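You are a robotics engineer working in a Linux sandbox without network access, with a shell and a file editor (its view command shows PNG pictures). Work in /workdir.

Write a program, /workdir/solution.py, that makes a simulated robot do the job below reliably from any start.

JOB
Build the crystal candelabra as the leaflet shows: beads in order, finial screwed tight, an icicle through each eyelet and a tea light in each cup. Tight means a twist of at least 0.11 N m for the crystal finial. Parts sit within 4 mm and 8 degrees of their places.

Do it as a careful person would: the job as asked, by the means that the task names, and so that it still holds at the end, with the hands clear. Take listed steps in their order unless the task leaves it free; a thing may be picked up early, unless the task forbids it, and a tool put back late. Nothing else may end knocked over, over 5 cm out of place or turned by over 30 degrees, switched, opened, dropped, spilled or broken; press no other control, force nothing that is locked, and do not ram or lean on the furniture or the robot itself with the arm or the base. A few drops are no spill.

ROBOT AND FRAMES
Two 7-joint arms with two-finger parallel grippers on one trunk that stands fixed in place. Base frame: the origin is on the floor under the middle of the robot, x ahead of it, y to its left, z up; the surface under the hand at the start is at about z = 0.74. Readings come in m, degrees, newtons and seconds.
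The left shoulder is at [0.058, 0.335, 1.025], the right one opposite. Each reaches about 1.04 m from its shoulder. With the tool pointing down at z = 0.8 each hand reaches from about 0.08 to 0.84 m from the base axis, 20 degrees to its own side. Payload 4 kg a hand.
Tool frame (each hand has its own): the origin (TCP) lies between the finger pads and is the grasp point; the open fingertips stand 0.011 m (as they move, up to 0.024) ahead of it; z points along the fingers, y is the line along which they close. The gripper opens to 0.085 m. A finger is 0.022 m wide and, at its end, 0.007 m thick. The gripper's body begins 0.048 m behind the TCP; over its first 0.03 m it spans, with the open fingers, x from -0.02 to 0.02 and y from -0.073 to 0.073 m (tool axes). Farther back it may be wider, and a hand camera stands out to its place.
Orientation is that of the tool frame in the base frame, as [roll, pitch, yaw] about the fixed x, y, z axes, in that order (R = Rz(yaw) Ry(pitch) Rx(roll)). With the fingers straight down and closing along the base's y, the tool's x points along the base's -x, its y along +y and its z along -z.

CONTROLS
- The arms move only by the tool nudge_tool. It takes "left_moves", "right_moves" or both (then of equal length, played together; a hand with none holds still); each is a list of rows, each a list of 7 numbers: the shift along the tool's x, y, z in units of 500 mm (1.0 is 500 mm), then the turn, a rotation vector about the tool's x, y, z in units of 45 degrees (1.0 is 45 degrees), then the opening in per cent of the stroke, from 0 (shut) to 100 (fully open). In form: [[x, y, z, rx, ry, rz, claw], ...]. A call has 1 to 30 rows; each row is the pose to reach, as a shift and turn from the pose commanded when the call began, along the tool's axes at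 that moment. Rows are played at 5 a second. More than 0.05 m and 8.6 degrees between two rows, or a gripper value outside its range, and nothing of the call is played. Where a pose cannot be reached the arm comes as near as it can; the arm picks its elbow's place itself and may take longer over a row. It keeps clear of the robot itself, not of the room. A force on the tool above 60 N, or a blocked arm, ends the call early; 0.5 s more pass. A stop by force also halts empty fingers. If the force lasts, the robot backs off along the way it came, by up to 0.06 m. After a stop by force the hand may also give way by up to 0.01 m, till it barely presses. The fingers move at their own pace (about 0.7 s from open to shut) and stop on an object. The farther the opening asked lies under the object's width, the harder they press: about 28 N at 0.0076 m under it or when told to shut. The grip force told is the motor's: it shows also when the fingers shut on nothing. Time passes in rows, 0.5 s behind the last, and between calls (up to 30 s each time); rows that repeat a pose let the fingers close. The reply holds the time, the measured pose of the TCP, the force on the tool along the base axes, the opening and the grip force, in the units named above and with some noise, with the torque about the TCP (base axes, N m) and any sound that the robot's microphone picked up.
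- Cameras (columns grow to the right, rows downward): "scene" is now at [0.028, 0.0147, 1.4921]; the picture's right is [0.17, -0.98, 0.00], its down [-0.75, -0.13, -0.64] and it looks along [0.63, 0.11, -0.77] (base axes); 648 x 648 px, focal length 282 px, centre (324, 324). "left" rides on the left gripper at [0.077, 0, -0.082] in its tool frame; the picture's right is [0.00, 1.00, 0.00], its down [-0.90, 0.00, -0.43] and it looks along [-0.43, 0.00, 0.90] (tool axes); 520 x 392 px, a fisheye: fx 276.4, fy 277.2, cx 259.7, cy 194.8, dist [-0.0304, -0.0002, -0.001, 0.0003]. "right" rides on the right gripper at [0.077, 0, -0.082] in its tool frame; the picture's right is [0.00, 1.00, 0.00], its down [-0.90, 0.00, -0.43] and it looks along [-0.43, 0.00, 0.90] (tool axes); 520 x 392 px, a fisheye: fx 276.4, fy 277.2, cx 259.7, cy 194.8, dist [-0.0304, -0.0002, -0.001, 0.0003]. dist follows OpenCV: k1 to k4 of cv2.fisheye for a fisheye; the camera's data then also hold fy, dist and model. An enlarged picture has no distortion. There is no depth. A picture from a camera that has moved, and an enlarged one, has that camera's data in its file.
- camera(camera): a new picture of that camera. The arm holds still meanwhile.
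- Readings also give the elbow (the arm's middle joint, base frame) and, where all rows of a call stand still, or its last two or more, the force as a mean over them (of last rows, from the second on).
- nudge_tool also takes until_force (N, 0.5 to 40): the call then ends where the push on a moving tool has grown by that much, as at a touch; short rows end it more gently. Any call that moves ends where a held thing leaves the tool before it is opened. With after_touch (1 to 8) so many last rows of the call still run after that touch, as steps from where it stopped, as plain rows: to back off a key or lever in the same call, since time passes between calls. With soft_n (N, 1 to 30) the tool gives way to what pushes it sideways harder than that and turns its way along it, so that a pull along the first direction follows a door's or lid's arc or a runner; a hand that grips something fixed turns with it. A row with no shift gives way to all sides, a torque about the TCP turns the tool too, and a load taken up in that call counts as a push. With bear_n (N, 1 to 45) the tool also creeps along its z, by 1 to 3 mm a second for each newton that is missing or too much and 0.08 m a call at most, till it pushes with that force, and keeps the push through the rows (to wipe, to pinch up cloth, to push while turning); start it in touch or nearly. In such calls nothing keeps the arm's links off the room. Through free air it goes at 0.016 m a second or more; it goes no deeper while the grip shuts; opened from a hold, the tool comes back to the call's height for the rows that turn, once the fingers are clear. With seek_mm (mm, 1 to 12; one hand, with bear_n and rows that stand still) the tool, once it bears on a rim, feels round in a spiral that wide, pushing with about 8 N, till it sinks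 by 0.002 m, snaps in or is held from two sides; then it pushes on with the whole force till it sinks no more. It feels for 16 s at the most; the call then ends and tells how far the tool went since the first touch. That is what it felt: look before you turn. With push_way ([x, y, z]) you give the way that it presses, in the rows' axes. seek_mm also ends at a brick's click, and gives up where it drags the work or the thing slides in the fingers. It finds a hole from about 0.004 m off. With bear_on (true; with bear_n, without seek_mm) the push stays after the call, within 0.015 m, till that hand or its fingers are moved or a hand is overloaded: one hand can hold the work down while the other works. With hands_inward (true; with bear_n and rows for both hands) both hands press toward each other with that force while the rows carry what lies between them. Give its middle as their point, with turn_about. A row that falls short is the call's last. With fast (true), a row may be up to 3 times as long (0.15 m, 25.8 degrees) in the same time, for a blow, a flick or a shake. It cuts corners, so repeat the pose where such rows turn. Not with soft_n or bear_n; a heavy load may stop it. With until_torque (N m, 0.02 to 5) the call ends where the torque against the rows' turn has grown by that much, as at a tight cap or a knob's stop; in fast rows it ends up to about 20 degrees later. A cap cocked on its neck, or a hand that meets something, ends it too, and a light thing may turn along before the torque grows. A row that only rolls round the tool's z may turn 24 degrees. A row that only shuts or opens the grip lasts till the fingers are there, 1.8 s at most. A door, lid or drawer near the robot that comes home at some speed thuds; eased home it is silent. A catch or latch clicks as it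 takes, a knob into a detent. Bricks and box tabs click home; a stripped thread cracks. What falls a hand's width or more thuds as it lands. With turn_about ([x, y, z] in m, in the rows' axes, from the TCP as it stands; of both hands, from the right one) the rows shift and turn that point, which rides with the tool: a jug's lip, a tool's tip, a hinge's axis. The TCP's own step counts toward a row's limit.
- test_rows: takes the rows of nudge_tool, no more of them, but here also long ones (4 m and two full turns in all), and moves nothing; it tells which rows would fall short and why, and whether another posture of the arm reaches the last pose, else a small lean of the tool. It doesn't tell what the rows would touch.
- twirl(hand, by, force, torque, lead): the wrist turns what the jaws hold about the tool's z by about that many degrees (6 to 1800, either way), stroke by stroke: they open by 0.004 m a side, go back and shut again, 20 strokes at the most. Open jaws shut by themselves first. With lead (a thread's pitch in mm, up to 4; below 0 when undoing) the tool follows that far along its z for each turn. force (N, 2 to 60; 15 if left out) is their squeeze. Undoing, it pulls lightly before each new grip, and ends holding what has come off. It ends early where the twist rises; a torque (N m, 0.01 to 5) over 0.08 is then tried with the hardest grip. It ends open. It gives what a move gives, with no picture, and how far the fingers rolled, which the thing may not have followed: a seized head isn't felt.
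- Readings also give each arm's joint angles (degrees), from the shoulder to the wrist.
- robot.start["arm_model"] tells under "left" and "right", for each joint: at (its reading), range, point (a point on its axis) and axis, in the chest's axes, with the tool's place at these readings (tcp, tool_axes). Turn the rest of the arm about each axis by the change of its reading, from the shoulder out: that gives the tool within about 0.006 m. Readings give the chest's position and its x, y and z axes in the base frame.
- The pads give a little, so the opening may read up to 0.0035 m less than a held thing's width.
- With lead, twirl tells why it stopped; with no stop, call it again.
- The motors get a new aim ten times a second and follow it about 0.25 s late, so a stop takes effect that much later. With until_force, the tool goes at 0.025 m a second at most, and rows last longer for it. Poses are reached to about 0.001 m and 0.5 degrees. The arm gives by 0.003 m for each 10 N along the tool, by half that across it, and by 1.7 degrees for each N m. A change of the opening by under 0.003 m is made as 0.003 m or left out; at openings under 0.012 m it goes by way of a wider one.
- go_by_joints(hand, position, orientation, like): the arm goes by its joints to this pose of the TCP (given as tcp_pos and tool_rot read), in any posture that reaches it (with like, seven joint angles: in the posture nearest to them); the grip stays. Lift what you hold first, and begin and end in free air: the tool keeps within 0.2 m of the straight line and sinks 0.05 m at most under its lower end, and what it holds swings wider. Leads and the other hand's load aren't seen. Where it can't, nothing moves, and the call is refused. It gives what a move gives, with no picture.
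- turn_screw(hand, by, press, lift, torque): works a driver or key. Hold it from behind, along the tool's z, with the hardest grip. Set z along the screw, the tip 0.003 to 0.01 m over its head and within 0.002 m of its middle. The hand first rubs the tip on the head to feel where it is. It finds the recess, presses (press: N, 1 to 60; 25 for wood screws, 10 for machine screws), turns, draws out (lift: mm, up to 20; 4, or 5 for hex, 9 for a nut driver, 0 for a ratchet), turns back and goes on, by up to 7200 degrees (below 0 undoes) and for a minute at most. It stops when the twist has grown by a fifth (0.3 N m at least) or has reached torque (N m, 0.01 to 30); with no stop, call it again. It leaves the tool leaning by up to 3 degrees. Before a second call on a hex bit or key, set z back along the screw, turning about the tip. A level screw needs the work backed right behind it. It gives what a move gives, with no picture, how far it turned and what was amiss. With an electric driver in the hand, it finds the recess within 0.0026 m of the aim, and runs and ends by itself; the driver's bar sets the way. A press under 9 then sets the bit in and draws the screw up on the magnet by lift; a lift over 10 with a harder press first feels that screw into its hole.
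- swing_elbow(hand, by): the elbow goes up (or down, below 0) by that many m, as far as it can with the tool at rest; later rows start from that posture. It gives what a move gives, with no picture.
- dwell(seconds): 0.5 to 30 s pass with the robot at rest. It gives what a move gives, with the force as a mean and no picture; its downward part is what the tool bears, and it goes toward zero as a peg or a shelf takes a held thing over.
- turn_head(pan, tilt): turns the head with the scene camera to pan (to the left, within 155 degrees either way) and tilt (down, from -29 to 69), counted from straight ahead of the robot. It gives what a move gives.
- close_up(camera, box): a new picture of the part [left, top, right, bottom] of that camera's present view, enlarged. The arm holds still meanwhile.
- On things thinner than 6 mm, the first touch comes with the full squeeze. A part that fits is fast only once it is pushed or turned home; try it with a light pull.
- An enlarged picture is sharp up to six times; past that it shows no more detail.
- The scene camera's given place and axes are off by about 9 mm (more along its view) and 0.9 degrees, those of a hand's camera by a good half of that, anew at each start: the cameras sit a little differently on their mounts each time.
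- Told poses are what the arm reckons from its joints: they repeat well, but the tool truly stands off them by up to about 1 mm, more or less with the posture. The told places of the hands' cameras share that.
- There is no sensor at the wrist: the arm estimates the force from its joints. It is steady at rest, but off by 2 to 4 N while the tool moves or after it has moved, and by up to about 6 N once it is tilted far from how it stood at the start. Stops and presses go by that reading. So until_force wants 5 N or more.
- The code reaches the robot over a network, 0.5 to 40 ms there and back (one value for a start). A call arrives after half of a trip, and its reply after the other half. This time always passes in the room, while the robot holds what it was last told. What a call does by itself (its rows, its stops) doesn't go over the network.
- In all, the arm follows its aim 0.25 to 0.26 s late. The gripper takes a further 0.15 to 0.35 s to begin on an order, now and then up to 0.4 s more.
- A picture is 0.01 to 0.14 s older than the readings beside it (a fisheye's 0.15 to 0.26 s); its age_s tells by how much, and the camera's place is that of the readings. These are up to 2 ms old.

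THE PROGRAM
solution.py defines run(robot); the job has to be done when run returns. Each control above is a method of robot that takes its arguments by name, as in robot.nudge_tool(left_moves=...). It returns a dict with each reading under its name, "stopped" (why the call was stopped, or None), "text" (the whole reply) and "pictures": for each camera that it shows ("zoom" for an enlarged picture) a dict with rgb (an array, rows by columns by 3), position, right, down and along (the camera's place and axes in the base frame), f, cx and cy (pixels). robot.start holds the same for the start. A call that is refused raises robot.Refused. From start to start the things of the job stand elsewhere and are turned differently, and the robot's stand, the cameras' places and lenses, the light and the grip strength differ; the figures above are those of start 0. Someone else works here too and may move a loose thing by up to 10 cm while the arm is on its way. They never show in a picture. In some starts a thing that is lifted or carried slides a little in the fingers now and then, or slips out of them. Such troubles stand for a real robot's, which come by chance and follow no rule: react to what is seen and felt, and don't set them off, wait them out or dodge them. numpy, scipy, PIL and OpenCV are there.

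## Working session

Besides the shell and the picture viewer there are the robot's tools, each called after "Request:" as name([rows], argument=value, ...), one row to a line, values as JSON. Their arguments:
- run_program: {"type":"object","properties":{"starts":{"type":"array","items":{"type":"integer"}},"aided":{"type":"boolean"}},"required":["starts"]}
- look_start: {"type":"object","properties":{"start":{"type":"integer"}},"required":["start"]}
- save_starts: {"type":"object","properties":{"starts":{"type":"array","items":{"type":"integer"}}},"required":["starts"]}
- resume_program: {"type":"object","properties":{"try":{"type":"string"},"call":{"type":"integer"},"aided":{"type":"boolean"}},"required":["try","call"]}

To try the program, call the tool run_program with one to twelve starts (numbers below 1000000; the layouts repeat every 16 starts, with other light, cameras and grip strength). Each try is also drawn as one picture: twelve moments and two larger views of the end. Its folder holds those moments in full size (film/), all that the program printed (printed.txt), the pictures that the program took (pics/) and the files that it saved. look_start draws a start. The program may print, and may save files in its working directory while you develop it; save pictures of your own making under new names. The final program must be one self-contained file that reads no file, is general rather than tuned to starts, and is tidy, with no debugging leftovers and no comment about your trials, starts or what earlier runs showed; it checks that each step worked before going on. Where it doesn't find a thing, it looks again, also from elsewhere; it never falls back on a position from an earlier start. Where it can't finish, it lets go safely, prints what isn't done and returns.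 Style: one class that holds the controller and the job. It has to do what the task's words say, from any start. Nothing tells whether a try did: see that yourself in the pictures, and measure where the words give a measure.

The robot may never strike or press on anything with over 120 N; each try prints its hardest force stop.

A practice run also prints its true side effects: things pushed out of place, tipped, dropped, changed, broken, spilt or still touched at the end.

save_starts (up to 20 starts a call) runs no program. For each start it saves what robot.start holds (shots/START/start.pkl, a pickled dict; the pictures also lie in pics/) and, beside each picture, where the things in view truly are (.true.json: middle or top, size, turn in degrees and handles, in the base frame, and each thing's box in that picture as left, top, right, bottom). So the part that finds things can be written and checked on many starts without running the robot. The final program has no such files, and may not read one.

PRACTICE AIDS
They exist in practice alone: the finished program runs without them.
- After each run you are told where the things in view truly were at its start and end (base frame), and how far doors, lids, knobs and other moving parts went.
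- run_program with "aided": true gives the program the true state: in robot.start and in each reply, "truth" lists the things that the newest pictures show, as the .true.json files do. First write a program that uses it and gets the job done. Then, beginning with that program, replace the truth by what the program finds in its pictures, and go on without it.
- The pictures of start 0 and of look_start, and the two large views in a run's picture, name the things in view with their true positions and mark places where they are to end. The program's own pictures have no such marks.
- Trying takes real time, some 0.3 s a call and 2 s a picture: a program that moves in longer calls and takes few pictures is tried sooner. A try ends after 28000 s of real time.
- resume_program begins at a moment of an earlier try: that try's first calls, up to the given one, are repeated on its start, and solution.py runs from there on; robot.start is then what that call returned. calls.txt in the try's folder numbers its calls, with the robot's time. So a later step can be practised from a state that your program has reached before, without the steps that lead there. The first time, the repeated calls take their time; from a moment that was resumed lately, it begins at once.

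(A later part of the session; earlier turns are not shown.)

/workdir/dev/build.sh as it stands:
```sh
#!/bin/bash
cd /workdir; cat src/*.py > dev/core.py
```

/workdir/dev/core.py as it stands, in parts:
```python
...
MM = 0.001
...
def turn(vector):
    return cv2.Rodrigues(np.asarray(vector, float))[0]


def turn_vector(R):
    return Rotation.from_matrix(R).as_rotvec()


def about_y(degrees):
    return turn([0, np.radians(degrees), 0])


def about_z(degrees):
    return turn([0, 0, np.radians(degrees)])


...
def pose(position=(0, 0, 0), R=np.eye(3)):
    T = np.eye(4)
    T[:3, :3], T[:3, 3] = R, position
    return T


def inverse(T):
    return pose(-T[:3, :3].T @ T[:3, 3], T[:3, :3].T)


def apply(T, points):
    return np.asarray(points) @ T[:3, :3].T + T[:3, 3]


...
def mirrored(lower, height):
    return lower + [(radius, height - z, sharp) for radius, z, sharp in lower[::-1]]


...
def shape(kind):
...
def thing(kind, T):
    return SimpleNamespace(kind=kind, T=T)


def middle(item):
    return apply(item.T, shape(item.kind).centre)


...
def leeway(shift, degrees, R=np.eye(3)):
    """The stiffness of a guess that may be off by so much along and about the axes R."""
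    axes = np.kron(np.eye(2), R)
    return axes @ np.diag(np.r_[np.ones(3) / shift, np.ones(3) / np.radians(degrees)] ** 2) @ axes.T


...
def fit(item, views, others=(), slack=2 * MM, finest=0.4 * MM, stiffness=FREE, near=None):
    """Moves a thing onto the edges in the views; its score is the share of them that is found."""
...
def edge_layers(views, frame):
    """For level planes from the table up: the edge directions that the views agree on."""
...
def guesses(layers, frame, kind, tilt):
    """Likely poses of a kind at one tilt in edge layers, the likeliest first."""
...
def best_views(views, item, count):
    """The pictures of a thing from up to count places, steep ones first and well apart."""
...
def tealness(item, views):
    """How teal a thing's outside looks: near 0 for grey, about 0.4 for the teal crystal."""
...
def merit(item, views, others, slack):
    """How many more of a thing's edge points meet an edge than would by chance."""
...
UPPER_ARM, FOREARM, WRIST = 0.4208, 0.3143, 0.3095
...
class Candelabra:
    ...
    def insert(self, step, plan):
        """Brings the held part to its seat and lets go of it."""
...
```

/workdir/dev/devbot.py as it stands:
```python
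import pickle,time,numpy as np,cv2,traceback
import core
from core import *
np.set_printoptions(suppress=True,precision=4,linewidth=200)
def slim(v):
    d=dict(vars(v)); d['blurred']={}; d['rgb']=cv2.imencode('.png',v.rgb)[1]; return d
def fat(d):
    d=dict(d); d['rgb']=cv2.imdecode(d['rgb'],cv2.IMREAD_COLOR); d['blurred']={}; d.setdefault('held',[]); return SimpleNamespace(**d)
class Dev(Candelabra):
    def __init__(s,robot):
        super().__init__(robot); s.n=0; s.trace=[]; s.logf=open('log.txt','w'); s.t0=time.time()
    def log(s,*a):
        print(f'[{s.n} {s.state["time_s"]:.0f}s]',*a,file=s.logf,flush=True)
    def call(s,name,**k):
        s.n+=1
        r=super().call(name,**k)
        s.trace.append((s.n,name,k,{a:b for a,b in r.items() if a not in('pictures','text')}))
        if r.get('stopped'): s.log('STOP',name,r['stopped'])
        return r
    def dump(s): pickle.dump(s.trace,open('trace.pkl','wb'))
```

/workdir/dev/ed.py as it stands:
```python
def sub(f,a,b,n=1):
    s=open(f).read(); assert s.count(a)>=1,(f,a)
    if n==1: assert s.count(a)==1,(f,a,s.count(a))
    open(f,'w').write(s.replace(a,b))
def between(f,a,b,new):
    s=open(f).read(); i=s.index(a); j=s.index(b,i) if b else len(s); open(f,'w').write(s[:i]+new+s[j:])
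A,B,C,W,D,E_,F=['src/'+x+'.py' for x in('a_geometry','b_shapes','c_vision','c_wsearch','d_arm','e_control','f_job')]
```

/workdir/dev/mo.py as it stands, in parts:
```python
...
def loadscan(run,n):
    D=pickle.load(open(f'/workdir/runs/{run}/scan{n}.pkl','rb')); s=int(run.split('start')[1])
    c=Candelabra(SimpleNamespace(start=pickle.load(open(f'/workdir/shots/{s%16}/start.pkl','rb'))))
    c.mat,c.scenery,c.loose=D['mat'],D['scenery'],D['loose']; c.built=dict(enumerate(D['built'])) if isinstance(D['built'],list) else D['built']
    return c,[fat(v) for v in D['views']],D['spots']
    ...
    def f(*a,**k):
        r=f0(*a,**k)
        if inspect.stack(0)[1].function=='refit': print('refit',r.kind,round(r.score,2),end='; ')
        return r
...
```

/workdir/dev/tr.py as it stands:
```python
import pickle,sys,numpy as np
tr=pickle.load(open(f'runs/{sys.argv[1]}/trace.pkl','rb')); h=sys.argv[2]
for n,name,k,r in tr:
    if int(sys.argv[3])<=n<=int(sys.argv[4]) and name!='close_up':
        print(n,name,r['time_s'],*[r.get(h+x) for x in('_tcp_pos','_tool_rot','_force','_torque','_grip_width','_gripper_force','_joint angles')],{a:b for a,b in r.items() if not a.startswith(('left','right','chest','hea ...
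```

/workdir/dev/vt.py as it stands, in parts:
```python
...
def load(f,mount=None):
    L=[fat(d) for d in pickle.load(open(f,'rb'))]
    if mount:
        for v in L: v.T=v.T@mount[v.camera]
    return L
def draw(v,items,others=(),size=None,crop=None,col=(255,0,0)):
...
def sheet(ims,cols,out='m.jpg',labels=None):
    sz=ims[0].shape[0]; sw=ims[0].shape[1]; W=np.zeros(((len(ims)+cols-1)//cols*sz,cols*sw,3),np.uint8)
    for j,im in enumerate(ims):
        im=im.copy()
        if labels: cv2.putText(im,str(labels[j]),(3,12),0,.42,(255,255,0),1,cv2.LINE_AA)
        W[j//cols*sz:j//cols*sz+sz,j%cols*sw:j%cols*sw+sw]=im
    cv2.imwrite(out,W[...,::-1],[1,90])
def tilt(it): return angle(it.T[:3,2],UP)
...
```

```bash
cd /workdir && cut -c1-200 runs/018_start3/log.txt | grep -v world | head -120
```

```text
[119 61s]   fit refit base 0.04 n2386 d[ 2.  -2.  -0.5] w[-0.   0.  -0.5]
[119 61s]   fit refit base 0.70 n2693 d[-1.   1.  -0.2] w[-0.  -0.   1.2]
[119 61s]   fit refit base 0.20 n2156 d[-2.2 -0.2 -3.6] w[-0.   0.  -0.3]
[119 61s]   fit refit base 0.15 n2989 d[-0.4 -3.2 -0.8] w[-0.  -0.  -0.1]
[119 61s]   fit refit base 0.21 n1422 d[-2.  -1.2 -0.5] w[0.  0.  0.2]
[119 61s] STEP 1 foot real 171 cpu 29
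[119 61s] take foot [ 0.702 -0.116  0.761] tilt 0 seat right -45 6.5
[123 91s]   fit measure foot 0.71 n460 d[-1.6  0.4 -0.6] w[-0.6  0.   3.8]
[126 96s]   fit take foot 0.68 n131 d[-0.6  0.2 -0. ] w[-0.   0.   0.2]
[129 101s]  took pitch -45 lift 0 lean 45,45 drop 0 w 0.0479 F 20.4
[134 107s]   fit find_seat base 0.63 n210 d[-1.4 -0.4 -0.1] w[ 0. -0. -0.]
[136 108s]   fit check_grip foot 0.61 n124 d[ 0.1  0.3 -0.3] w[-0.   2.4  0. ]
[136 108s]   fit check_grip foot 0.61 n123 d[ 0.2  0.3 -0.4] w[-0.1  2.7  0.1] slid
[139 120s]  lower left 0.4 off [ 0.5 -0.1] [0.0, -1.0, 3.0]
[145 126s]   fit confirm foot 0.60 n435 d[0.3 0.1 0.3] w[0.7 0.1 0.3]
[145 126s] STEP 2 bead real 270 cpu 30
[145 126s] take bead [0.478 0.117 0.762] tilt 0 seat right 24 1.9
[151 135s]   fit measure bead 0.73 n220 d[-0.7 -0.9 -0.8] w[-0.1 -0.3 -0. ]
[154 139s]   fit take bead 0.81 n107 d[-0.   0.2  0. ] w[ 0. -0. -0.]
[157 146s]  took pitch 24 lift -3.5 lean 24,24 drop 10 w 0.0307 F 1.8
[158 146s] STOP nudge_tool stopped in row 1 (right hand): the held thing left the tool; the commanded pose is now the measured one
[158 146s] PRINT Looking again: the right hand did not arrive (stopped in row 1 (right hand): the held thing left the tool; the commanded pose is now the measured one)
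[247 199s]   fit refit base 0.70 n1568 d[1.2 0.2 0.8] w[ 0. -0.  0.]
[247 199s]   fit refit base 0.71 n1561 d[-1.5 -1.3  0.8] w[ 0.  -0.   1.2]
[247 199s]   fit refit base 0.22 n2104 d[ 4.2 -0.1 -1.4] w[ 0.   0.  -0.1]
[247 199s]   fit refit base 0.15 n2319 d[-1.5 -3.9 -0.2] w[-0.  -0.  -1.4]
[247 199s]   fit refit base 0.15 n2150 d[-1.6 -1.8 -2.6] w[ 0. -0.  0.]
[247 199s] STEP 2 bead real 410 cpu 51
[247 199s] take bead [0.495 0.095 0.762] tilt 0 seat left 24 2.0
[252 228s]   fit measure bead 0.73 n219 d[-0.4  0.7  0.2] w[-0.4 -0.4  0. ]
[256 236s]   fit take bead 0.79 n106 d[-0.2  0.3  0. ] w[ 0. -0.  0.]
[259 241s] STOP nudge_tool stopped in row 5 (left hand): the held thing left the tool; the commanded pose is now the measured one
[259 241s] PRINT Looking again: the bead slipped out
[363 296s]   fit refit base 0.67 n1967 d[ 0.3  0.4 -0.4] w[ 0.  -0.   0.1]
[363 296s]   fit refit base 0.67 n1955 d[ 1.  -0.9 -0.4] w[ 0.  -0.   1.3]
[363 296s]   fit refit base 0.10 n1677 d[-1.8 -0.7 -0.9] w[-0.   0.  -1.3]
[363 296s]   fit refit base 0.18 n2318 d[-0.2 -2.3 -1.1] w[0. 0. 0.]
[363 296s]   fit refit base 0.21 n2260 d[-0.4  1.3 -1. ] w[ 0.   0.  -0.1]
[363 296s] STEP 2 bead real 579 cpu 71
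[363 296s] take bead [0.494 0.095 0.762] tilt 0 seat right 24 2.4
[367 319s]   fit measure bead 0.75 n220 d[-0.8 -0.6  0.2] w[-0.1 -0.1 -0. ]
[370 323s]   fit take bead 0.86 n106 d[ 0.2 -0.2  0. ] w[ 0. -0.  0.]
[373 329s] STOP nudge_tool stopped in row 6 (right hand): the held thing left the tool; the commanded pose is now the measured one
[373 329s] PRINT Looking again: the bead slipped out
[475 390s]   fit refit base 0.69 n2891 d[-0.2 -0.2 -0.3] w[-0.  -0.  -0.2]
[475 390s]   fit refit base 0.69 n2878 d[-1.2  0.9 -0.3] w[-0.  -0.   1.1]
[475 390s]   fit refit base 0.18 n1639 d[-2.2  2.6 -0.7] w[0.  0.  0.1]
[475 390s]   fit refit base 0.15 n2698 d[-1.7 -1.1 -0.9] w[ 0.   0.  -0.6]
[475 390s]   fit refit base 0.20 n1433 d[-1.9  1.  -0.5] w[0.  0.  0.2]
[475 390s] STEP 2 bead real 752 cpu 93
[475 390s] take bead [0.49  0.102 0.762] tilt 0 seat left 24 2.3
[480 417s]   fit measure bead 0.75 n159 d[-0.1 -0.6  0.3] w[ 0.3 -0.  -0. ]
[483 422s]   fit take bead 0.87 n105 d[0.7 0.  0. ] w[ 0. -0. -0.]
[486 428s]  took pitch 24 lift -3.5 lean 24,24 drop 10 w 0.0323 F 24.8
[490 434s]   fit find_seat base 0.67 n141 d[-0.9 -0.8 -0.3] w[-0. -0.  0.]
[492 436s]   fit check_grip bead 0.86 n85 d[-0.4  0.5 -0.3] w[-0.   0.1 -0. ]
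[492 436s]   fit check_grip bead 0.86 n86 d[-0.3  0.5 -0.4] w[-0.   0.1 -0. ] slid
[495 446s]  lower left -1.2 off [-0.5 -0. ] [0.0, 0.1, 3.5]
[501 452s]   fit confirm bead 0.69 n144 d[-0.   0.2  1.5] w[ 0.  -0.7  0. ]
[501 452s] STEP 3 spacer real 845 cpu 94
[501 452s] take spacer [ 0.692 -0.273  0.753] tilt 0 seat right 0 3.6
[506 462s]   fit measure spacer 0.74 n415 d[-1.   0.2 -1.3] w[-0.2 -0.6 -0.8]
[509 467s]   fit take spacer 0.82 n213 d[-0.1  0.7  0. ] w[ 0. -0. -0.]
[512 473s] STOP nudge_tool stopped in row 6 (right hand): the held thing left the tool; the commanded pose is now the measured one
[512 473s] PRINT Looking again: the spacer slipped out
[602 528s]   fit refit base 0.71 n1453 d[0.9 0.4 0.6] w[ 0.  -0.   0.1]
[602 528s]   fit refit base 0.71 n1451 d[-1.5 -1.4  0.6] w[ 0.  -0.   1.2]
[602 528s]   fit refit base 0.24 n2038 d[ 4.   0.  -1.8] w[ 0.   0.  -0.1]
[602 528s]   fit refit base 0.17 n1918 d[-1.9 -1.4 -2.2] w[-0.  -0.  -0.1]
[602 528s]   fit refit base 0.17 n1973 d[-1.4 -3.6 -0.5] w[-0.   0.  -1.4]
[602 528s] STEP 3 spacer real 989 cpu 114
[602 528s] take spacer [ 0.693 -0.272  0.753] tilt 0 seat right 0 3.6
[607 554s]   fit measure spacer 0.74 n414 d[-1.1 -0.1 -0.9] w[-1.   0.9 -0.7]
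[610 558s]   fit take spacer 0.86 n214 d[-0.1  0.1  0. ] w[-0. -0.  0.]
[613 564s]  took pitch 0 lift 0 lean 0,0 drop 52 w 0.0267 F 24.4
[617 569s]   fit find_seat base 0.56 n176 d[-0.9 -0.1 -1.4] w[-0. -0. -0.]
[619 571s]   fit check_grip spacer 0.83 n169 d[-0.   0.  -0.1] w[ 0.1  0.3 -0. ]
[619 571s]   fit check_grip spacer 0.83 n169 d[ 0.   0.  -0.1] w[0.1 0.3 0. ] slid
[621 577s]  lower left -1.7 off [0.7 0.1] [-0.1, 0.3, 2.0]
[627 584s]   fit confirm spacer 0.63 n317 d[-0.  -0.8 -0.4] w[-0.4 -0.3 -0. ]
[627 584s] STEP 4 ball real 1065 cpu 115
[627 584s] take ball [ 0.732 -0.181  0.767] tilt 0 seat right 12 1.4
[631 588s]   fit measure ball 0.75 n270 d[0.1 0.1 1.2] w[-0.3 -0.8 -0. ]
[634 592s]   fit take ball 0.73 n133 d[ 0.  -0.8 -0. ] w[-0.  -0.  -0.1]
[637 598s]  took pitch 12 lift 0 lean 12,12 drop 31 w 0.0439 F 32.8
[638 600s] STOP nudge_tool stopped in row 8 (right hand): the held thing left the tool; the commanded pose is now the measured one
[638 600s] HEARD thud
[638 600s] PRINT Looking again: the right hand did not arrive (stopped in row 8 (right hand): the held thing left the tool; the commanded pose is now the measured one)
[742 660s]   fit refit base 0.64 n1728 d[ 1.1  0.7 -0.8] w[-0.  -0.   0.1]
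[742 660s]   fit refit base 0.64 n1737 d[-1.   1.1 -0.8] w[-0.  -0.   1.3]
[742 660s]   fit refit base 0.13 n1467 d[-2.6 -0.6 -1.6] w[ 0.   0.  -0.2]
[742 660s]   fit refit base 0.20 n2107 d[-0.1 -0.3 -1.2] w[0. 0. 0.]
[742 660s]   fit refit base 0.18 n1711 d[ 0.   2.  -0.7] w[ 0.   0.  -0.1]
[742 660s] STEP 4 ball real 1209 cpu 134
[742 660s] take ball [ 0.688 -0.129  0.771] tilt 54 seat right 45 2.9
[747 685s]   fit measure ball 0.53 n298 d[-0.8 -0.8 -2.3] w[-3.1  2.4  1.8]
[750 689s]   fit take ball 0.47 n133 d[ 0.6 -1.   0. ] w[0.  0.  0.7]
[753 695s]  took pitch 45 lift 0 lean 8,45 drop 0 w 0.0429 F 23.9
[757 702s]   fit find_seat base 0.62 n134 d[-0.9 -0.9  0.8] w[ 0.  0. -0.]
[759 704s]   fit check_grip ball 0.46 n122 d[ 0.2  0.3 -0.4] w[-0.   3.3 -0. ]
[759 704s]   fit check_grip ball 0.47 n122 d[ 0.3  0.3 -0.5] w[-0.   4.1  0. ] slid
[760 705s] STOP nudge_tool stopped in row 3 (right hand): the force on the tool changed by as much as was asked; the commanded pose now lies on the row's line, as far along as the tool got
[760 705s]  lower left 112.8 off [-1.3  3.6] [-1.7, -0.1, -1.2]
[765 710s]   fit find_seat base 0.64 n108 d[ 0.4  0.1 -0.2] w[ 0.  0. -0.]
[767 711s]   fit check_grip ball 0.46 n122 d[ 0.2 -0.1 -0.4] w[-0.1  0.6 -0.1]
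[767 711s]   fit check_grip ball 0.50 n120 d[ 0.6 -0.1 -0.7] w[ 0.1 10.   0.1] slid
[769 714s] STOP nudge_tool stopped in row 3 (right hand): the force on the tool changed by as much as was asked; the commanded pose now lies on the row's line, as far along as the tool got
[769 714s]  lower left 112.8 off [ 1.  -1.3] [0.3, 1.7, -1.1]
[774 718s]   fit find_seat base 0.61 n88 d[ 0.   0.1 -0.6] w[ 0. -0. -0.]
[776 720s]   fit check_grip ball 0.47 n121 d[-0.2  0.3 -0.7] w[0.  2.6 0. ]
[776 720s]   fit check_grip ball 0.49 n122 d[-0.1  0.2 -0.8] w[0.  5.2 0. ] slid
[777 721s] STOP nudge_tool stopped in row 3 (right hand): the force on the tool changed by as much as was asked; the commanded pose now lies on the row's line, as far along as the tool got
[777 721s]  lower left 113.3 off [ 0.5 -0.7] [0.1, 0.0, -0.4]
[782 726s]   fit find_seat base 0.39 n52 d[0.8 0.6 0.2] w[ 0.  0. -0.]
[784 728s]   fit check_grip ball 0.48 n122 d[-1.2 -0.4  0. ] w[ 0. -3.  0.]
[784 728s]   fit check_grip ball 0.49 n122 d[-1.5 -0.4  0.4] w[ 0.1 -2.8  0.1] slid
[785 729s] STOP nudge_tool stopped in row 2 (right hand): the force on the tool changed by as much as was asked; the commanded pose now lies on the row's line, as far along as the tool got
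[785 729s]  lower left 113.9 off [ 1.3 -0.1] [-1.0, 1.0, -0.8]
[786 729s] PRINT Looking again: the ball does not go in
[890 794s]   fit refit base 0.00 n0 d[0. 0. 0.] w[ 0.  0. -0.]
```

View /workdir/runs/018_start3/s08_ball.jpg

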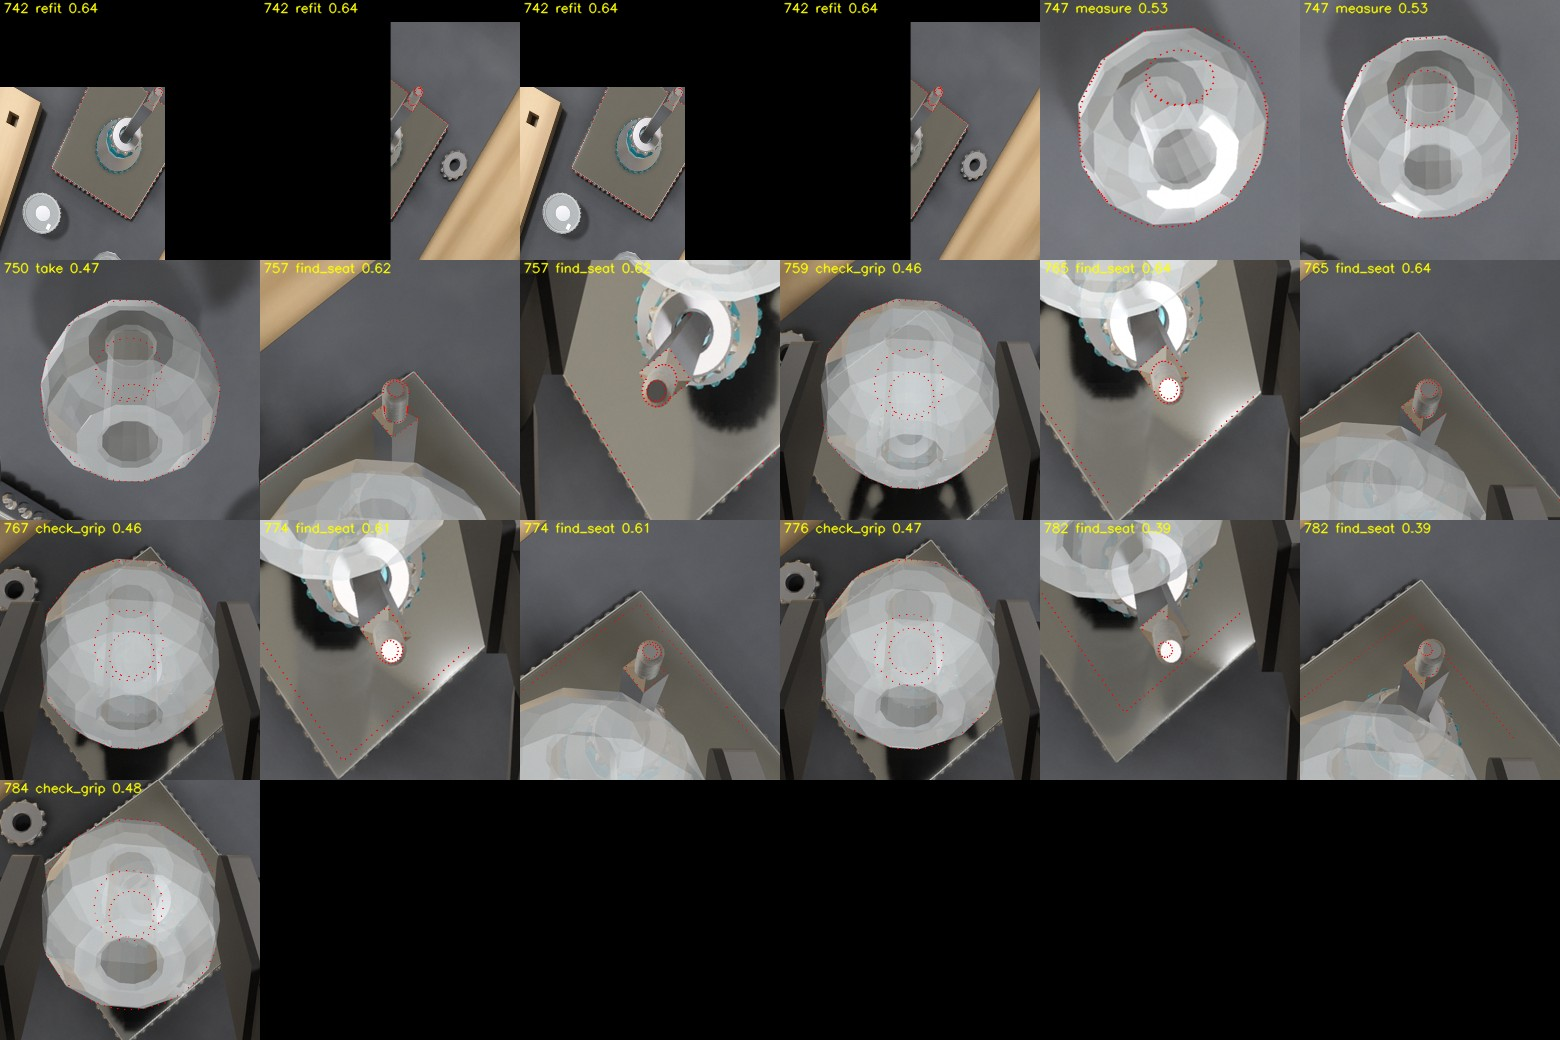

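```bash
cd /workdir && cat dev/vt.py; python dev/tr.py 018_start12 right 655 668 | cut -c1-260; python - <<'E'
import pickle
tr=pickle.load(open('/workdir/runs/018_start12/trace.pkl','rb'))
for n,name,k,r in tr:
    if (655<=n<=668 or 775<=n<=781) and name!='close_up': print(n,name,r.get('right_elbow'))
import sys
sys.path.insert(0,'dev')
from core import *
c=pickle.load(open('/workdir/runs/018_start12/ck652.pkl','rb'));print(c['mat'])
for n,name,k,r in tr:
    if n in (664,665,778,779): print(apply(inverse(c['mat']),r['right_elbow']))
E
```

```text
import sys,os; sys.path.insert(0,'/workdir/dev')
from devbot import *
def load(f,mount=None):
    L=[fat(d) for d in pickle.load(open(f,'rb'))]
    if mount:
        for v in L: v.T=v.T@mount[v.camera]
    return L
def draw(v,items,others=(),size=None,crop=None,col=(255,0,0)):
    k=2; im=cv2.resize(v.rgb,None,fx=k,fy=k,interpolation=cv2.INTER_CUBIC)
    for it in items:
        p,a=seen_outline(it,v,[o for o in others if o is not it])
        for q in project(v,p): cv2.circle(im,(int(round((q[0]+.5)*k*16-8)),int(round((q[1]+.5)*k*16-8))),26,col,-1,cv2.LINE_AA,4)
    if crop is not None:
        c=(project(v,crop[0])+.5)*k; r=v.f*crop[1]/np.linalg.norm(crop[0]-v.T[:3,3])*k
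        im=cv2.warpAffine(im,np.array([[size/2/r,0,size/2-c[0]*size/2/r],[0,size/2/r,size/2-c[1]*size/2/r]]),(size,size),flags=cv2.INTER_LINEAR)
    return im if size is None else cv2.resize(im,(size,size),interpolation=cv2.INTER_AREA)
def sheet(ims,cols,out='m.jpg',labels=None):
    sz=ims[0].shape[0]; sw=ims[0].shape[1]; W=np.zeros(((len(ims)+cols-1)//cols*sz,cols*sw,3),np.uint8)
    for j,im in enumerate(ims):
        im=im.copy()
        if labels: cv2.putText(im,str(labels[j]),(3,12),0,.42,(255,255,0),1,cv2.LINE_AA)
        W[j//cols*sz:j//cols*sz+sz,j%cols*sw:j%cols*sw+sw]=im
    cv2.imwrite(out,W[...,::-1],[1,90])
def tilt(it): return angle(it.T[:3,2],UP)
MOUNT=pickle.load(open('/workdir/dev/mounts.pkl','rb'))
def old(run,s=0):
    out=[]
    for e in pickle.load(open(f'/workdir/runs/{run}_start{s}/log.pkl','rb')):
        p=e['pic']; P=e['pose']
        v=SimpleNamespace(rgb=p['rgb'],f=p['f'],centre=np.array([p['cx'],p['cy']])-.5,T=told_pose(p)@MOUNT[s][e['hand']],blurred={},camera=e['hand'],hands=[],tag=e['tag'],pose=P,w=e['w'])
        out.append(v)
    return out
def ortho(v,O,ex,ey,xr,yr,size,grid=5,label=1):
    res=max(xr[1]-xr[0],yr[1]-yr[0])/size
    xs=xr[0]+(np.arange(size)+.5)*res; ys=yr[1]-(np.arange(size)+.5)*res
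    X=O+(xs[None,:,None]*ex+ys[:,None,None]*ey)*MM
    im=cv2.remap(v.rgb,project(v,X).astype('f4'),None,cv2.INTER_CUBIC); o=im.copy()
    for g in np.arange(np.ceil(xr[0]/grid),xs[-1]/grid):
        c=int((g*grid-xr[0])/res); cv2.line(o,(c,0),(c,size),(255,0,0) if g==0 else (0,160,255),1)
        if g%label==0: cv2.putText(im,f'{g*grid:.0f}',(c-6,10),0,0.36,(255,0,0))
    for g in np.arange(np.ceil(ys[-1]/grid),yr[1]/grid):
        c=int((yr[1]-g*grid)/res); cv2.line(o,(0,c),(size,c),(255,0,0) if g==0 else (0,160,255),1)
        if g%label==0: cv2.putText(im,f'{g*grid:.0f}',(0,c),0,0.36,(255,0,0))
    return cv2.addWeighted(im,0.75,o,0.25,0)
def tomo(pairs,rmax,zr,size=390,profile=None,at=(0,0),phis=None):
    res=max(rmax,zr[1]-zr[0])/size
    n=size//2; rs=(np.arange(n)+.5)*res*2; zs=zr[1]-(np.arange(n)+.5)*res*2
    acc=np.zeros((n,n)); cnt=0
    for v,T in pairs:
        g=cv2.GaussianBlur(np.sqrt(v.rgb.astype('f4')+8),(0,0),1.0); gx=cv2.Sobel(g,-1,1,0); gy=cv2.Sobel(g,-1,0,1)
        for ph in np.linspace(0,2*np.pi,60,endpoint=False):
            e=np.array([np.cos(ph),np.sin(ph),0]); t=np.array([-e[1],e[0],0])
            P=apply(T,(rs[None,:,None]*e+zs[:,None,None]*UP+[*at,0])*MM); q=project(v,P).astype('f4')
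            c=P[n//2,n//4]; d=project(v,c+T[:3,:3]@t*MM)-project(v,c); w=np.linalg.norm(d); d/=w
            s=np.linalg.norm(cv2.remap(gx,q,None,1)*(-d[1])+cv2.remap(gy,q,None,1)*d[0],axis=-1)
            acc+=s/(s+2); cnt+=1
    acc/=cnt; im=cv2.applyColorMap(np.uint8(255*np.clip((acc-np.percentile(acc,20))/(acc.max()-np.percentile(acc,20)),0,1)),cv2.COLORMAP_INFERNO)[...,::-1]
    im=cv2.resize(np.ascontiguousarray(im),(size,size),interpolation=cv2.INTER_CUBIC); o=im.copy(); grid=2 if res*size<30 else 5
    for g in np.arange(0,res*size,grid): c=int(g/res); cv2.line(o,(c,0),(c,size),(0,200,255)); cv2.putText(im,f'{g:.0f}',(c-5,size-3),0,.36,(0,255,255))
    for g in np.arange(np.ceil(zs[-1]/grid)*grid,zr[1],grid): c=int((zr[1]-g)/res); cv2.line(o,(0,c),(size,c),(0,200,255)); cv2.putText(im,f'{g:.0f}',(size-22,c),0,.36,(0,255,255))
    im=cv2.addWeighted(im,.8,o,.2,0)
    if profile is not None: cv2.polylines(im,[np.int32([[p[0]/res,(zr[1]-p[1])/res] for p in profile])],True,(0,255,0),1,cv2.LINE_AA)
    return im
def flat_fit(kind,T,vs,slack=2*MM,z=True):
    f=thing(kind,T)
    for k in range(2):
        f=fit(f,vs,slack=slack,upright=True,finest=.3*MM)
        if z: f.T[2,3]=T[2,3]
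        slack=MM
    return f
656 go_by_joints 725.3 [0.5697, -0.2628, 0.8457] [179.7, -37.6, -90.2] [-0.4, -2.4, 1.3] [0.31, -0.08, -0.3] 0.0403 0.1 [32.6, 51.3, 11.4, 78.1, 26.5, 70.4, -127.7] {}
657 nudge_tool 726.9 [0.5692, -0.2091, 0.846] [-179.7, -37.5, -90.5] [-0.7, -2.2, -0.2] [0.14, -0.13, -0.17] 0.0403 0.1 [36.7, 53.9, 11.0, 71.8, 24.2, 75.6, -129.6] {}
659 nudge_tool 728.4 [0.5684, -0.21, 0.8427] [179.7, -37.9, -89.7] [-2.1, -1.5, 0.2] [0.22, -0.26, -0.02] 0.0403 0.0 [36.8, 54.3, 11.0, 72.0, 24.5, 75.4, -129.3] {}
660 nudge_tool 731.7 [0.5684, -0.2477, 0.7951] [179.7, -37.9, -89.7] [-1.3, -1.1, 2.4] [0.32, -0.02, 0.02] 0.0403 0.1 [34.5, 56.7, 12.2, 77.7, 25.5, 66.6, -130.5] {}
662 nudge_tool 733.7 [0.5677, -0.2468, 0.7743] [-179.7, -38.0, -90.0] [0.6, 0.2, 1.3] [0.0, 0.07, -0.15] 0.0403 0.1 [34.2, 58.5, 11.2, 78.3, 26.7, 64.6, -132.9] {}
663 nudge_tool 736.1 [0.5678, -0.2467, 0.7746] [-179.7, -38.0, -89.7] [0.7, -0.5, 0.5] [0.03, 0.16, -0.18] 0.026 21.3 [34.3, 58.4, 11.2, 78.4, 26.9, 64.5, -132.7] {}
664 nudge_tool 737.8 [0.5671, -0.21, 0.8424] [-179.7, -37.9, -89.7] [-2.6, -1.3, -1.8] [0.09, -0.33, 0.04] 0.026 21.3 [37.0, 53.9, 11.0, 73.0, 24.9, 74.6, -129.9] {}
665 nudge_tool 740.9 [0.5809, -0.2655, 0.8462] [-173.9, 34.7, -114.5] [-2.7, -4.1, -3.3] [0.33, -0.16, -0.03] 0.026 20.9 [-36.9, 44.2, -39.2, 108.6, -16.6, 19.2, -91.0] {'stopped': 'stopped in row 13 (right hand): the arm was blocked (upper arm on something ou
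666 go_by_joints 746.1 [0.5809, -0.2655, 0.8461] [-173.7, 34.5, -114.4] [-0.7, -0.7, -0.5] [-0.19, -0.1, -0.09] 0.026 20.9 [-2.5, 37.0, 12.3, 110.2, -70.5, 41.8, -46.3] {'hardest press of base, trunk or arm so far': '54 N', 'stops so far': 1}
667 nudge_tool 748.2 [0.5716, -0.2248, 0.8443] [-171.5, -18.6, -98.4] [0.8, -3.0, 0.3] [0.31, 0.12, -0.33] 0.026 21.1 [50.2, 49.4, 47.8, 89.0, -17.4, 53.4, -101.3] {'hardest press of base, trunk or arm so far': '54 N', 'stops so far': 1}
668 go_by_joints 750.6 [0.5719, -0.2252, 0.8448] [-171.4, -18.7, -98.4] [-1.2, -0.6, -0.1] [0.0, -0.11, -0.24] 0.026 21.1 [30.4, 42.3, 11.7, 88.1, 15.8, 53.0, -128.4] {'hardest press of base, trunk or arm so far': '54 N', 'stops so far': 1}
656 go_by_joints [0.3401, -0.157, 1.287]
657 nudge_tool [0.3362, -0.131, 1.2722]
659 nudge_tool [0.3381, -0.1292, 1.2689]
660 nudge_tool [0.3539, -0.1349, 1.2551]
662 nudge_tool [0.36, -0.132, 1.244]
663 nudge_tool [0.36, -0.132, 1.244]
664 nudge_tool [0.335, -0.1291, 1.2719]
665 nudge_tool [0.2879, -0.5101, 1.3291]
666 go_by_joints [0.314, -0.3461, 1.36]
667 nudge_tool [0.272, -0.0869, 1.2951]
668 go_by_joints [0.308, -0.191, 1.3351]
776 nudge_tool [0.3558, -0.1262, 1.2441]
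777 nudge_tool [0.356, -0.127, 1.244]
778 nudge_tool [0.3339, -0.1269, 1.2712]
779 nudge_tool [0.279, -0.503, 1.3399]
780 nudge_tool [0.2758, -0.5111, 1.338]
781 nudge_tool [0.276, -0.51, 1.3381]
[[ 9.88997969e-01  1.47929096e-01 -4.50560794e-07  5.81490089e-01]
 [-1.47929096e-01  9.88997969e-01  3.74190474e-07 -8.45098025e-03]
 [ 5.00957369e-07 -3.03422567e-07  1.00000000e+00  7.47998394e-01]
 [ 0.00000000e+00  0.00000000e+00  0.00000000e+00  1.00000000e+00]]
[-0.22593043 -0.15578485  0.52390167]
[-0.21615122 -0.53956055  0.58110155]
[-0.22734378 -0.15377178  0.52320167]
[-0.2260036  -0.53385524  0.59190156]
```

```bash
cd /workdir && python - <<'E'
import sys; sys.path.insert(0,'dev')
from ed import *
sub(A,'''    return pose(-T[:3, :3].T @ T[:3, 3], T[:3, :3].T)''','''    return np.linalg.inv(T)''')
E
bash dev/build.sh
cat > dev/t17.py <<'E'
from mo import *
ims=[];lab=[]
for run,n,kind,p in [('018_start5',1,'bead',(0.445,-0.238,0.762)),('018_start5',2,'bead',(0.445,-0.238,0.762)),('018_start9',1,'bead',(0.39,-0.238,0.762)),('018_start9',1,'bead',(0.648,-0.505,0.754))]:
    c,V,X=loadscan(run,n)
    g=thing(kind,pose(np.array(p)-shape(kind).centre)); seen=best_views(V,g,4); f=fit(g,seen,(),2.5*MM,.7*MM)
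    mat=fit(thing("mat", c.mat), V, (), 12 * MM, 1.5 * MM, leeway([0.02, 0.02, 1e-5], [0.001, 0.001, 5])).T
    L=edge_layers(V,mat)
    print(run,len(seen),round(f.score,2),round(f.support),(middle(f)-p)*1e3,'teal',tealness(g,seen),[(t,[(i,round(np.linalg.norm(middle(q)-p)*1e3)) for i,q in enumerate(guesses(L,mat,kind,t)) if np.linalg.norm(middle(q)-p)<.02]) for t in (0,90)])
    for v in seen[:4]: ims.append(draw(v,[f],size=240,crop=(np.array(p),.04))); lab.append(run)
sheet(ims,8,'m.jpg',lab)
E
python dev/t17.py
```

```text
018_start5 6 0.72 362 [ 0.1777  0.2934 -1.8366] teal 0.43037974683544306 [(0, [(0, 1)]), (90, [(0, 3)])]
018_start5 6 0.72 399 [-0.2206  0.1941 -2.8201] teal 0.4463276836158192 [(0, [(1, 1)]), (90, [(0, 3)])]
018_start9 5 0.79 411 [-0.4887  0.8438 -0.418 ] teal 0.42118621426663105 [(0, [(0, 1)]), (90, [(1, 3)])]
018_start9 5 0.7 344 [ 0.4344 -0.4573 -1.7503] teal 0.46107784431137727 [(0, [(1, 0)]), (90, [(0, 3)])]
```

View /workdir/m.jpg

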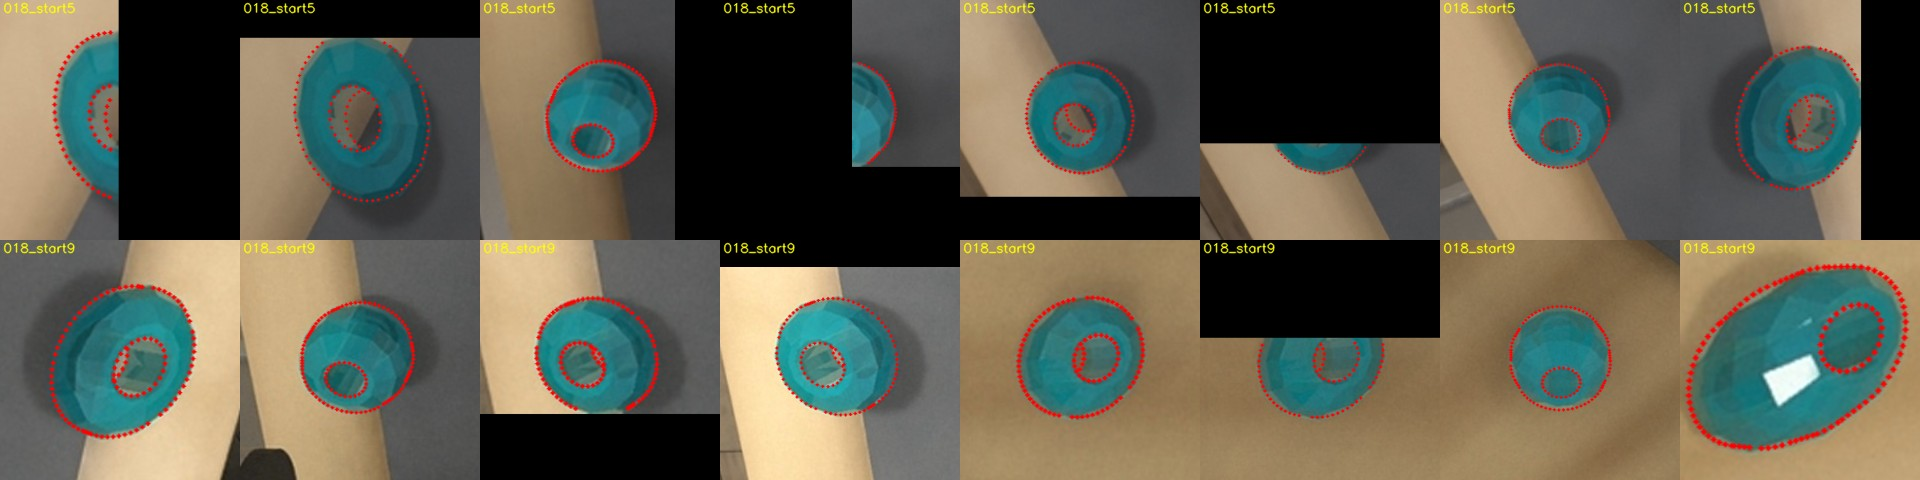

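```bash
cd /workdir && ls runs | tr '\n' ' '; grep -l swing_elbow runs/*/calls.txt dev/*.py 2>/dev/null; python - <<'E'
import pickle,glob,sys
sys.path.insert(0,'dev')
from devbot import *
rows=[]
for f in glob.glob('runs/*/trace.pkl'):
    tr=pickle.load(open(f,'rb')); prev=None
    for n,name,k,r in tr:
        if name=='swing_elbow': h=k['hand']; print(f,n,k,prev[h+'_elbow'],r[h+'_elbow'],r['stopped'],r['time_s']-prev['time_s'])
        if name=='nudge_tool' and 'right_moves' in k and prev:
            M=np.array(k['right_moves']); W=np.array([[0,0,-WRIST]]+[m[:3]*.5+turn(np.radians(m[3:6]*45))@[0,0,-WRIST] for m in M])
            L=np.linalg.norm(np.diff(W,axis=0),axis=1).sum(); e=prev['right_elbow'][1]-r['right_elbow'][1]
            rot=sum(np.linalg.norm(turn_vector(turn(np.radians(a[3:6]*45)).T@turn(np.radians(b[3:6]*45)))) for a,b in zip(M,M[1:]))
            rows.append((L,e,len(M),np.degrees(rot),prev['right_joint angles'][5],r['right_joint angles'][5],r['right_elbow'][1]))
        if 'right_elbow' in r: prev=r
R=np.array(rows); R=R[R[:,1]>.04]; o=np.argsort(-R[:,1]/R[:,0]); print(len(R)); print(R[o[:14]]); print(R[np.argsort(-R[:,1]/R[:,2])[:8]])
E
```

```text
002_start0 003_start0 004_start0 005_start0 006_start0 006_start11 007_start0 007_start11 008_start11 009_start11 010_start11 011_start1 011_start10 011_start11 011_start4 012_start1 012_start10 012_start11 012_start4 012_start6 012_start8 013_start0 014_start0 015_start0 015_start1 015_start11 015_start4 016_start11 017_start11 018_start12 018_start2 018_start3 018_start5 018_start7 018_start9 runs/009_start11/calls.txt
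runs/010_start11/calls.txt
dev/t1.pyTraceback (most recent call last):
  File "<stdin>", line 8, in <module>
TypeError: 'NoneType' object is not subscriptable
```

```bash
cd /workdir && cat > /tmp/a.py <<'E'
import pickle,glob,sys
sys.path.insert(0,'dev')
from devbot import *
rows=[]
for f in glob.glob('runs/*/trace.pkl'):
    tr=pickle.load(open(f,'rb')); prev=None
    for n,name,k,r in tr:
        if name=='swing_elbow' and prev: h=k['hand']; print(f,n,k,prev[h+'_elbow'],r[h+'_elbow'],r['stopped'],r['time_s']-prev['time_s'])
        if name=='nudge_tool' and 'right_moves' in k and prev:
            M=np.array(k['right_moves']); W=np.array([[0,0,-WRIST]]+[m[:3]*.5+turn(np.radians(m[3:6]*45))@[0,0,-WRIST] for m in M])
            L=np.linalg.norm(np.diff(W,axis=0),axis=1).sum(); e=prev['right_elbow'][1]-r['right_elbow'][1]
            rot=sum(np.linalg.norm(turn_vector(turn(np.radians(a[3:6]*45)).T@turn(np.radians(b[3:6]*45)))) for a,b in zip(M,M[1:]))
            rows.append((L,e,len(M),np.degrees(rot),prev['right_joint angles'][5],r['right_joint angles'][5],r['right_elbow'][1]))
        if 'right_elbow' in r: prev=r
R=np.array(rows); R=R[R[:,1]>.04]; o=np.argsort(-R[:,1]/R[:,0]); print(len(R)); print(R[o[:10]]); print(R[np.argsort(-R[:,1]/R[:,2])[:6]])
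E
python /tmp/a.py
```

```text
runs/010_start11/trace.pkl 5 {'hand': 'right', 'by': 0.1} [0.24, -0.367, 1.4031] [0.229, -0.3458, 1.41] None 1.200000000000001
297
[[  0.       0.1549  15.     270.1846  74.1     90.6     -0.2698]
 [  0.       0.2629  14.     245.9417  90.3     87.2     -0.2679]
 [  0.       0.271   14.     247.5     91.8     85.      -0.2661]
 [  0.       0.2629  14.     246.8583  90.4     86.6     -0.267 ]
 [  0.       0.262   12.     203.85    90.1     90.6     -0.268 ]
 [  0.       0.27    14.     246.4     92.5     86.6     -0.2652]
 [  0.       0.252   14.     249.15    89.      88.8     -0.267 ]
 [  0.       0.2683  14.     247.3167  91.5     89.9     -0.2682]
 [  0.       0.069   12.     198.36    74.5     91.      -0.2719]
 [  0.003    0.2262  12.     135.      89.7     75.6     -0.2561]]
[[  0.6128   0.4429  17.      88.2911  64.6     66.2     -0.5639]
 [  0.4814   0.381   16.      81.2741  74.6     19.2     -0.5101]
 [  0.4791   0.3761  16.      87.1611  75.5      7.8     -0.503 ]
 [  0.       0.262   12.     203.85    90.1     90.6     -0.268 ]
 [  0.2523   0.2359  12.      68.3637  85.3     86.      -0.4428]
 [  0.134    0.0782   4.       0.2839  84.      77.8     -0.2451]]/tmp/a.py:15: RuntimeWarning: divide by zero encountered in divide
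  R=np.array(rows); R=R[R[:,1]>.04]; o=np.argsort(-R[:,1]/R[:,0]); print(len(R)); print(R[o[:10]]); print(R[np.argsort(-R[:,1]/R[:,2])[:6]])
```

```bash
cd /workdir && cat > dev/t18.py <<'E'
from vt import *
import glob
def cases(kind,who):
    for f in sorted(glob.glob('runs/01[58]_*/s[0-9]*.pkl')):
        for p in pickle.load(open(f,'rb')):
            if p['kind']==kind and p['who'] in who: yield f,p
def axes(item,views,others,step,slack,top):
    pivot,tried=UP*ROUND[item.kind],[]
    for t in np.arange(0,90.1,step):
        for yaw in np.linspace(0,360,max(1,round(360/step*np.sin(np.radians(t)))),endpoint=False):
            R=about_z(yaw)@about_y(t); tried.append(thing(item.kind,pose(apply(item.T,pivot)-R@pivot,R)))
    tried.sort(key=lambda g:-merit(g,views,others,slack))
    fits=[fit(g,views,others,MM,.5*MM) for g in tried[:top]+[item]]
    for f in fits: f.m=merit(f,views,others,.5*MM)
    b=max(fits,key=lambda f:f.m); riv=[f.m for f in fits if abs(f.T[:3,2]@b.T[:3,2])<.95]
    return b,max(riv+[0])
if __name__=='__main__':
  C=[(f,p) for f,p in cases('ball',('measure',))]; C=[c for c in C if 'start3/' in c[0]]+C[:4]
  ims=[];lab=[]
  for prof in ([(6.2,.8,0),(7,0,1),(11.5,0,0)],[(6.2,.8,0),(7,0,1),(11.5,0,1)],[(6.2,.8,0),(7,0,2),(11.5,0,2)]):
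    PROFILES['ball']=mirrored(prof+[(18.5,5.7,0),(21.3,14.4,0)],38); shape.cache_clear(); out=[]
    for f,p in C:
        V=[fat(v) for v in p['views']]; it=thing('ball',p['res']); t=time.time(); b,r=axes(it,V,[],9,1.0*MM,6)
        out.append(f'{tilt(b):.0f} s{b.score:.2f} m{b.m:.0f}/{r:.0f}'); ims.append(draw(V[0],[b],size=260,crop=(middle(b),.028))); lab.append(f[5:])
    print(out,round(time.time()-t,1))
  sheet(ims,len(C),'m.jpg',lab)
E
python dev/t18.py
```

```text
['1 s0.80 m120/75', '1 s0.76 m120/90', '1 s0.74 m106/50', '74 s0.26 m-16/0', '1 s0.74 m109/72', '2 s0.69 m93/72'] 0.9
['0 s0.67 m116/56', '1 s0.69 m130/72', '0 s0.63 m102/44', '75 s0.30 m-12/0', '0 s0.62 m105/68', '1 s0.59 m88/62'] 1.0
['0 s0.65 m158/41', '1 s0.67 m173/45', '0 s0.57 m116/26', '75 s0.27 m-28/0', '0 s0.59 m131/38', '0 s0.55 m104/29'] 1.3
```

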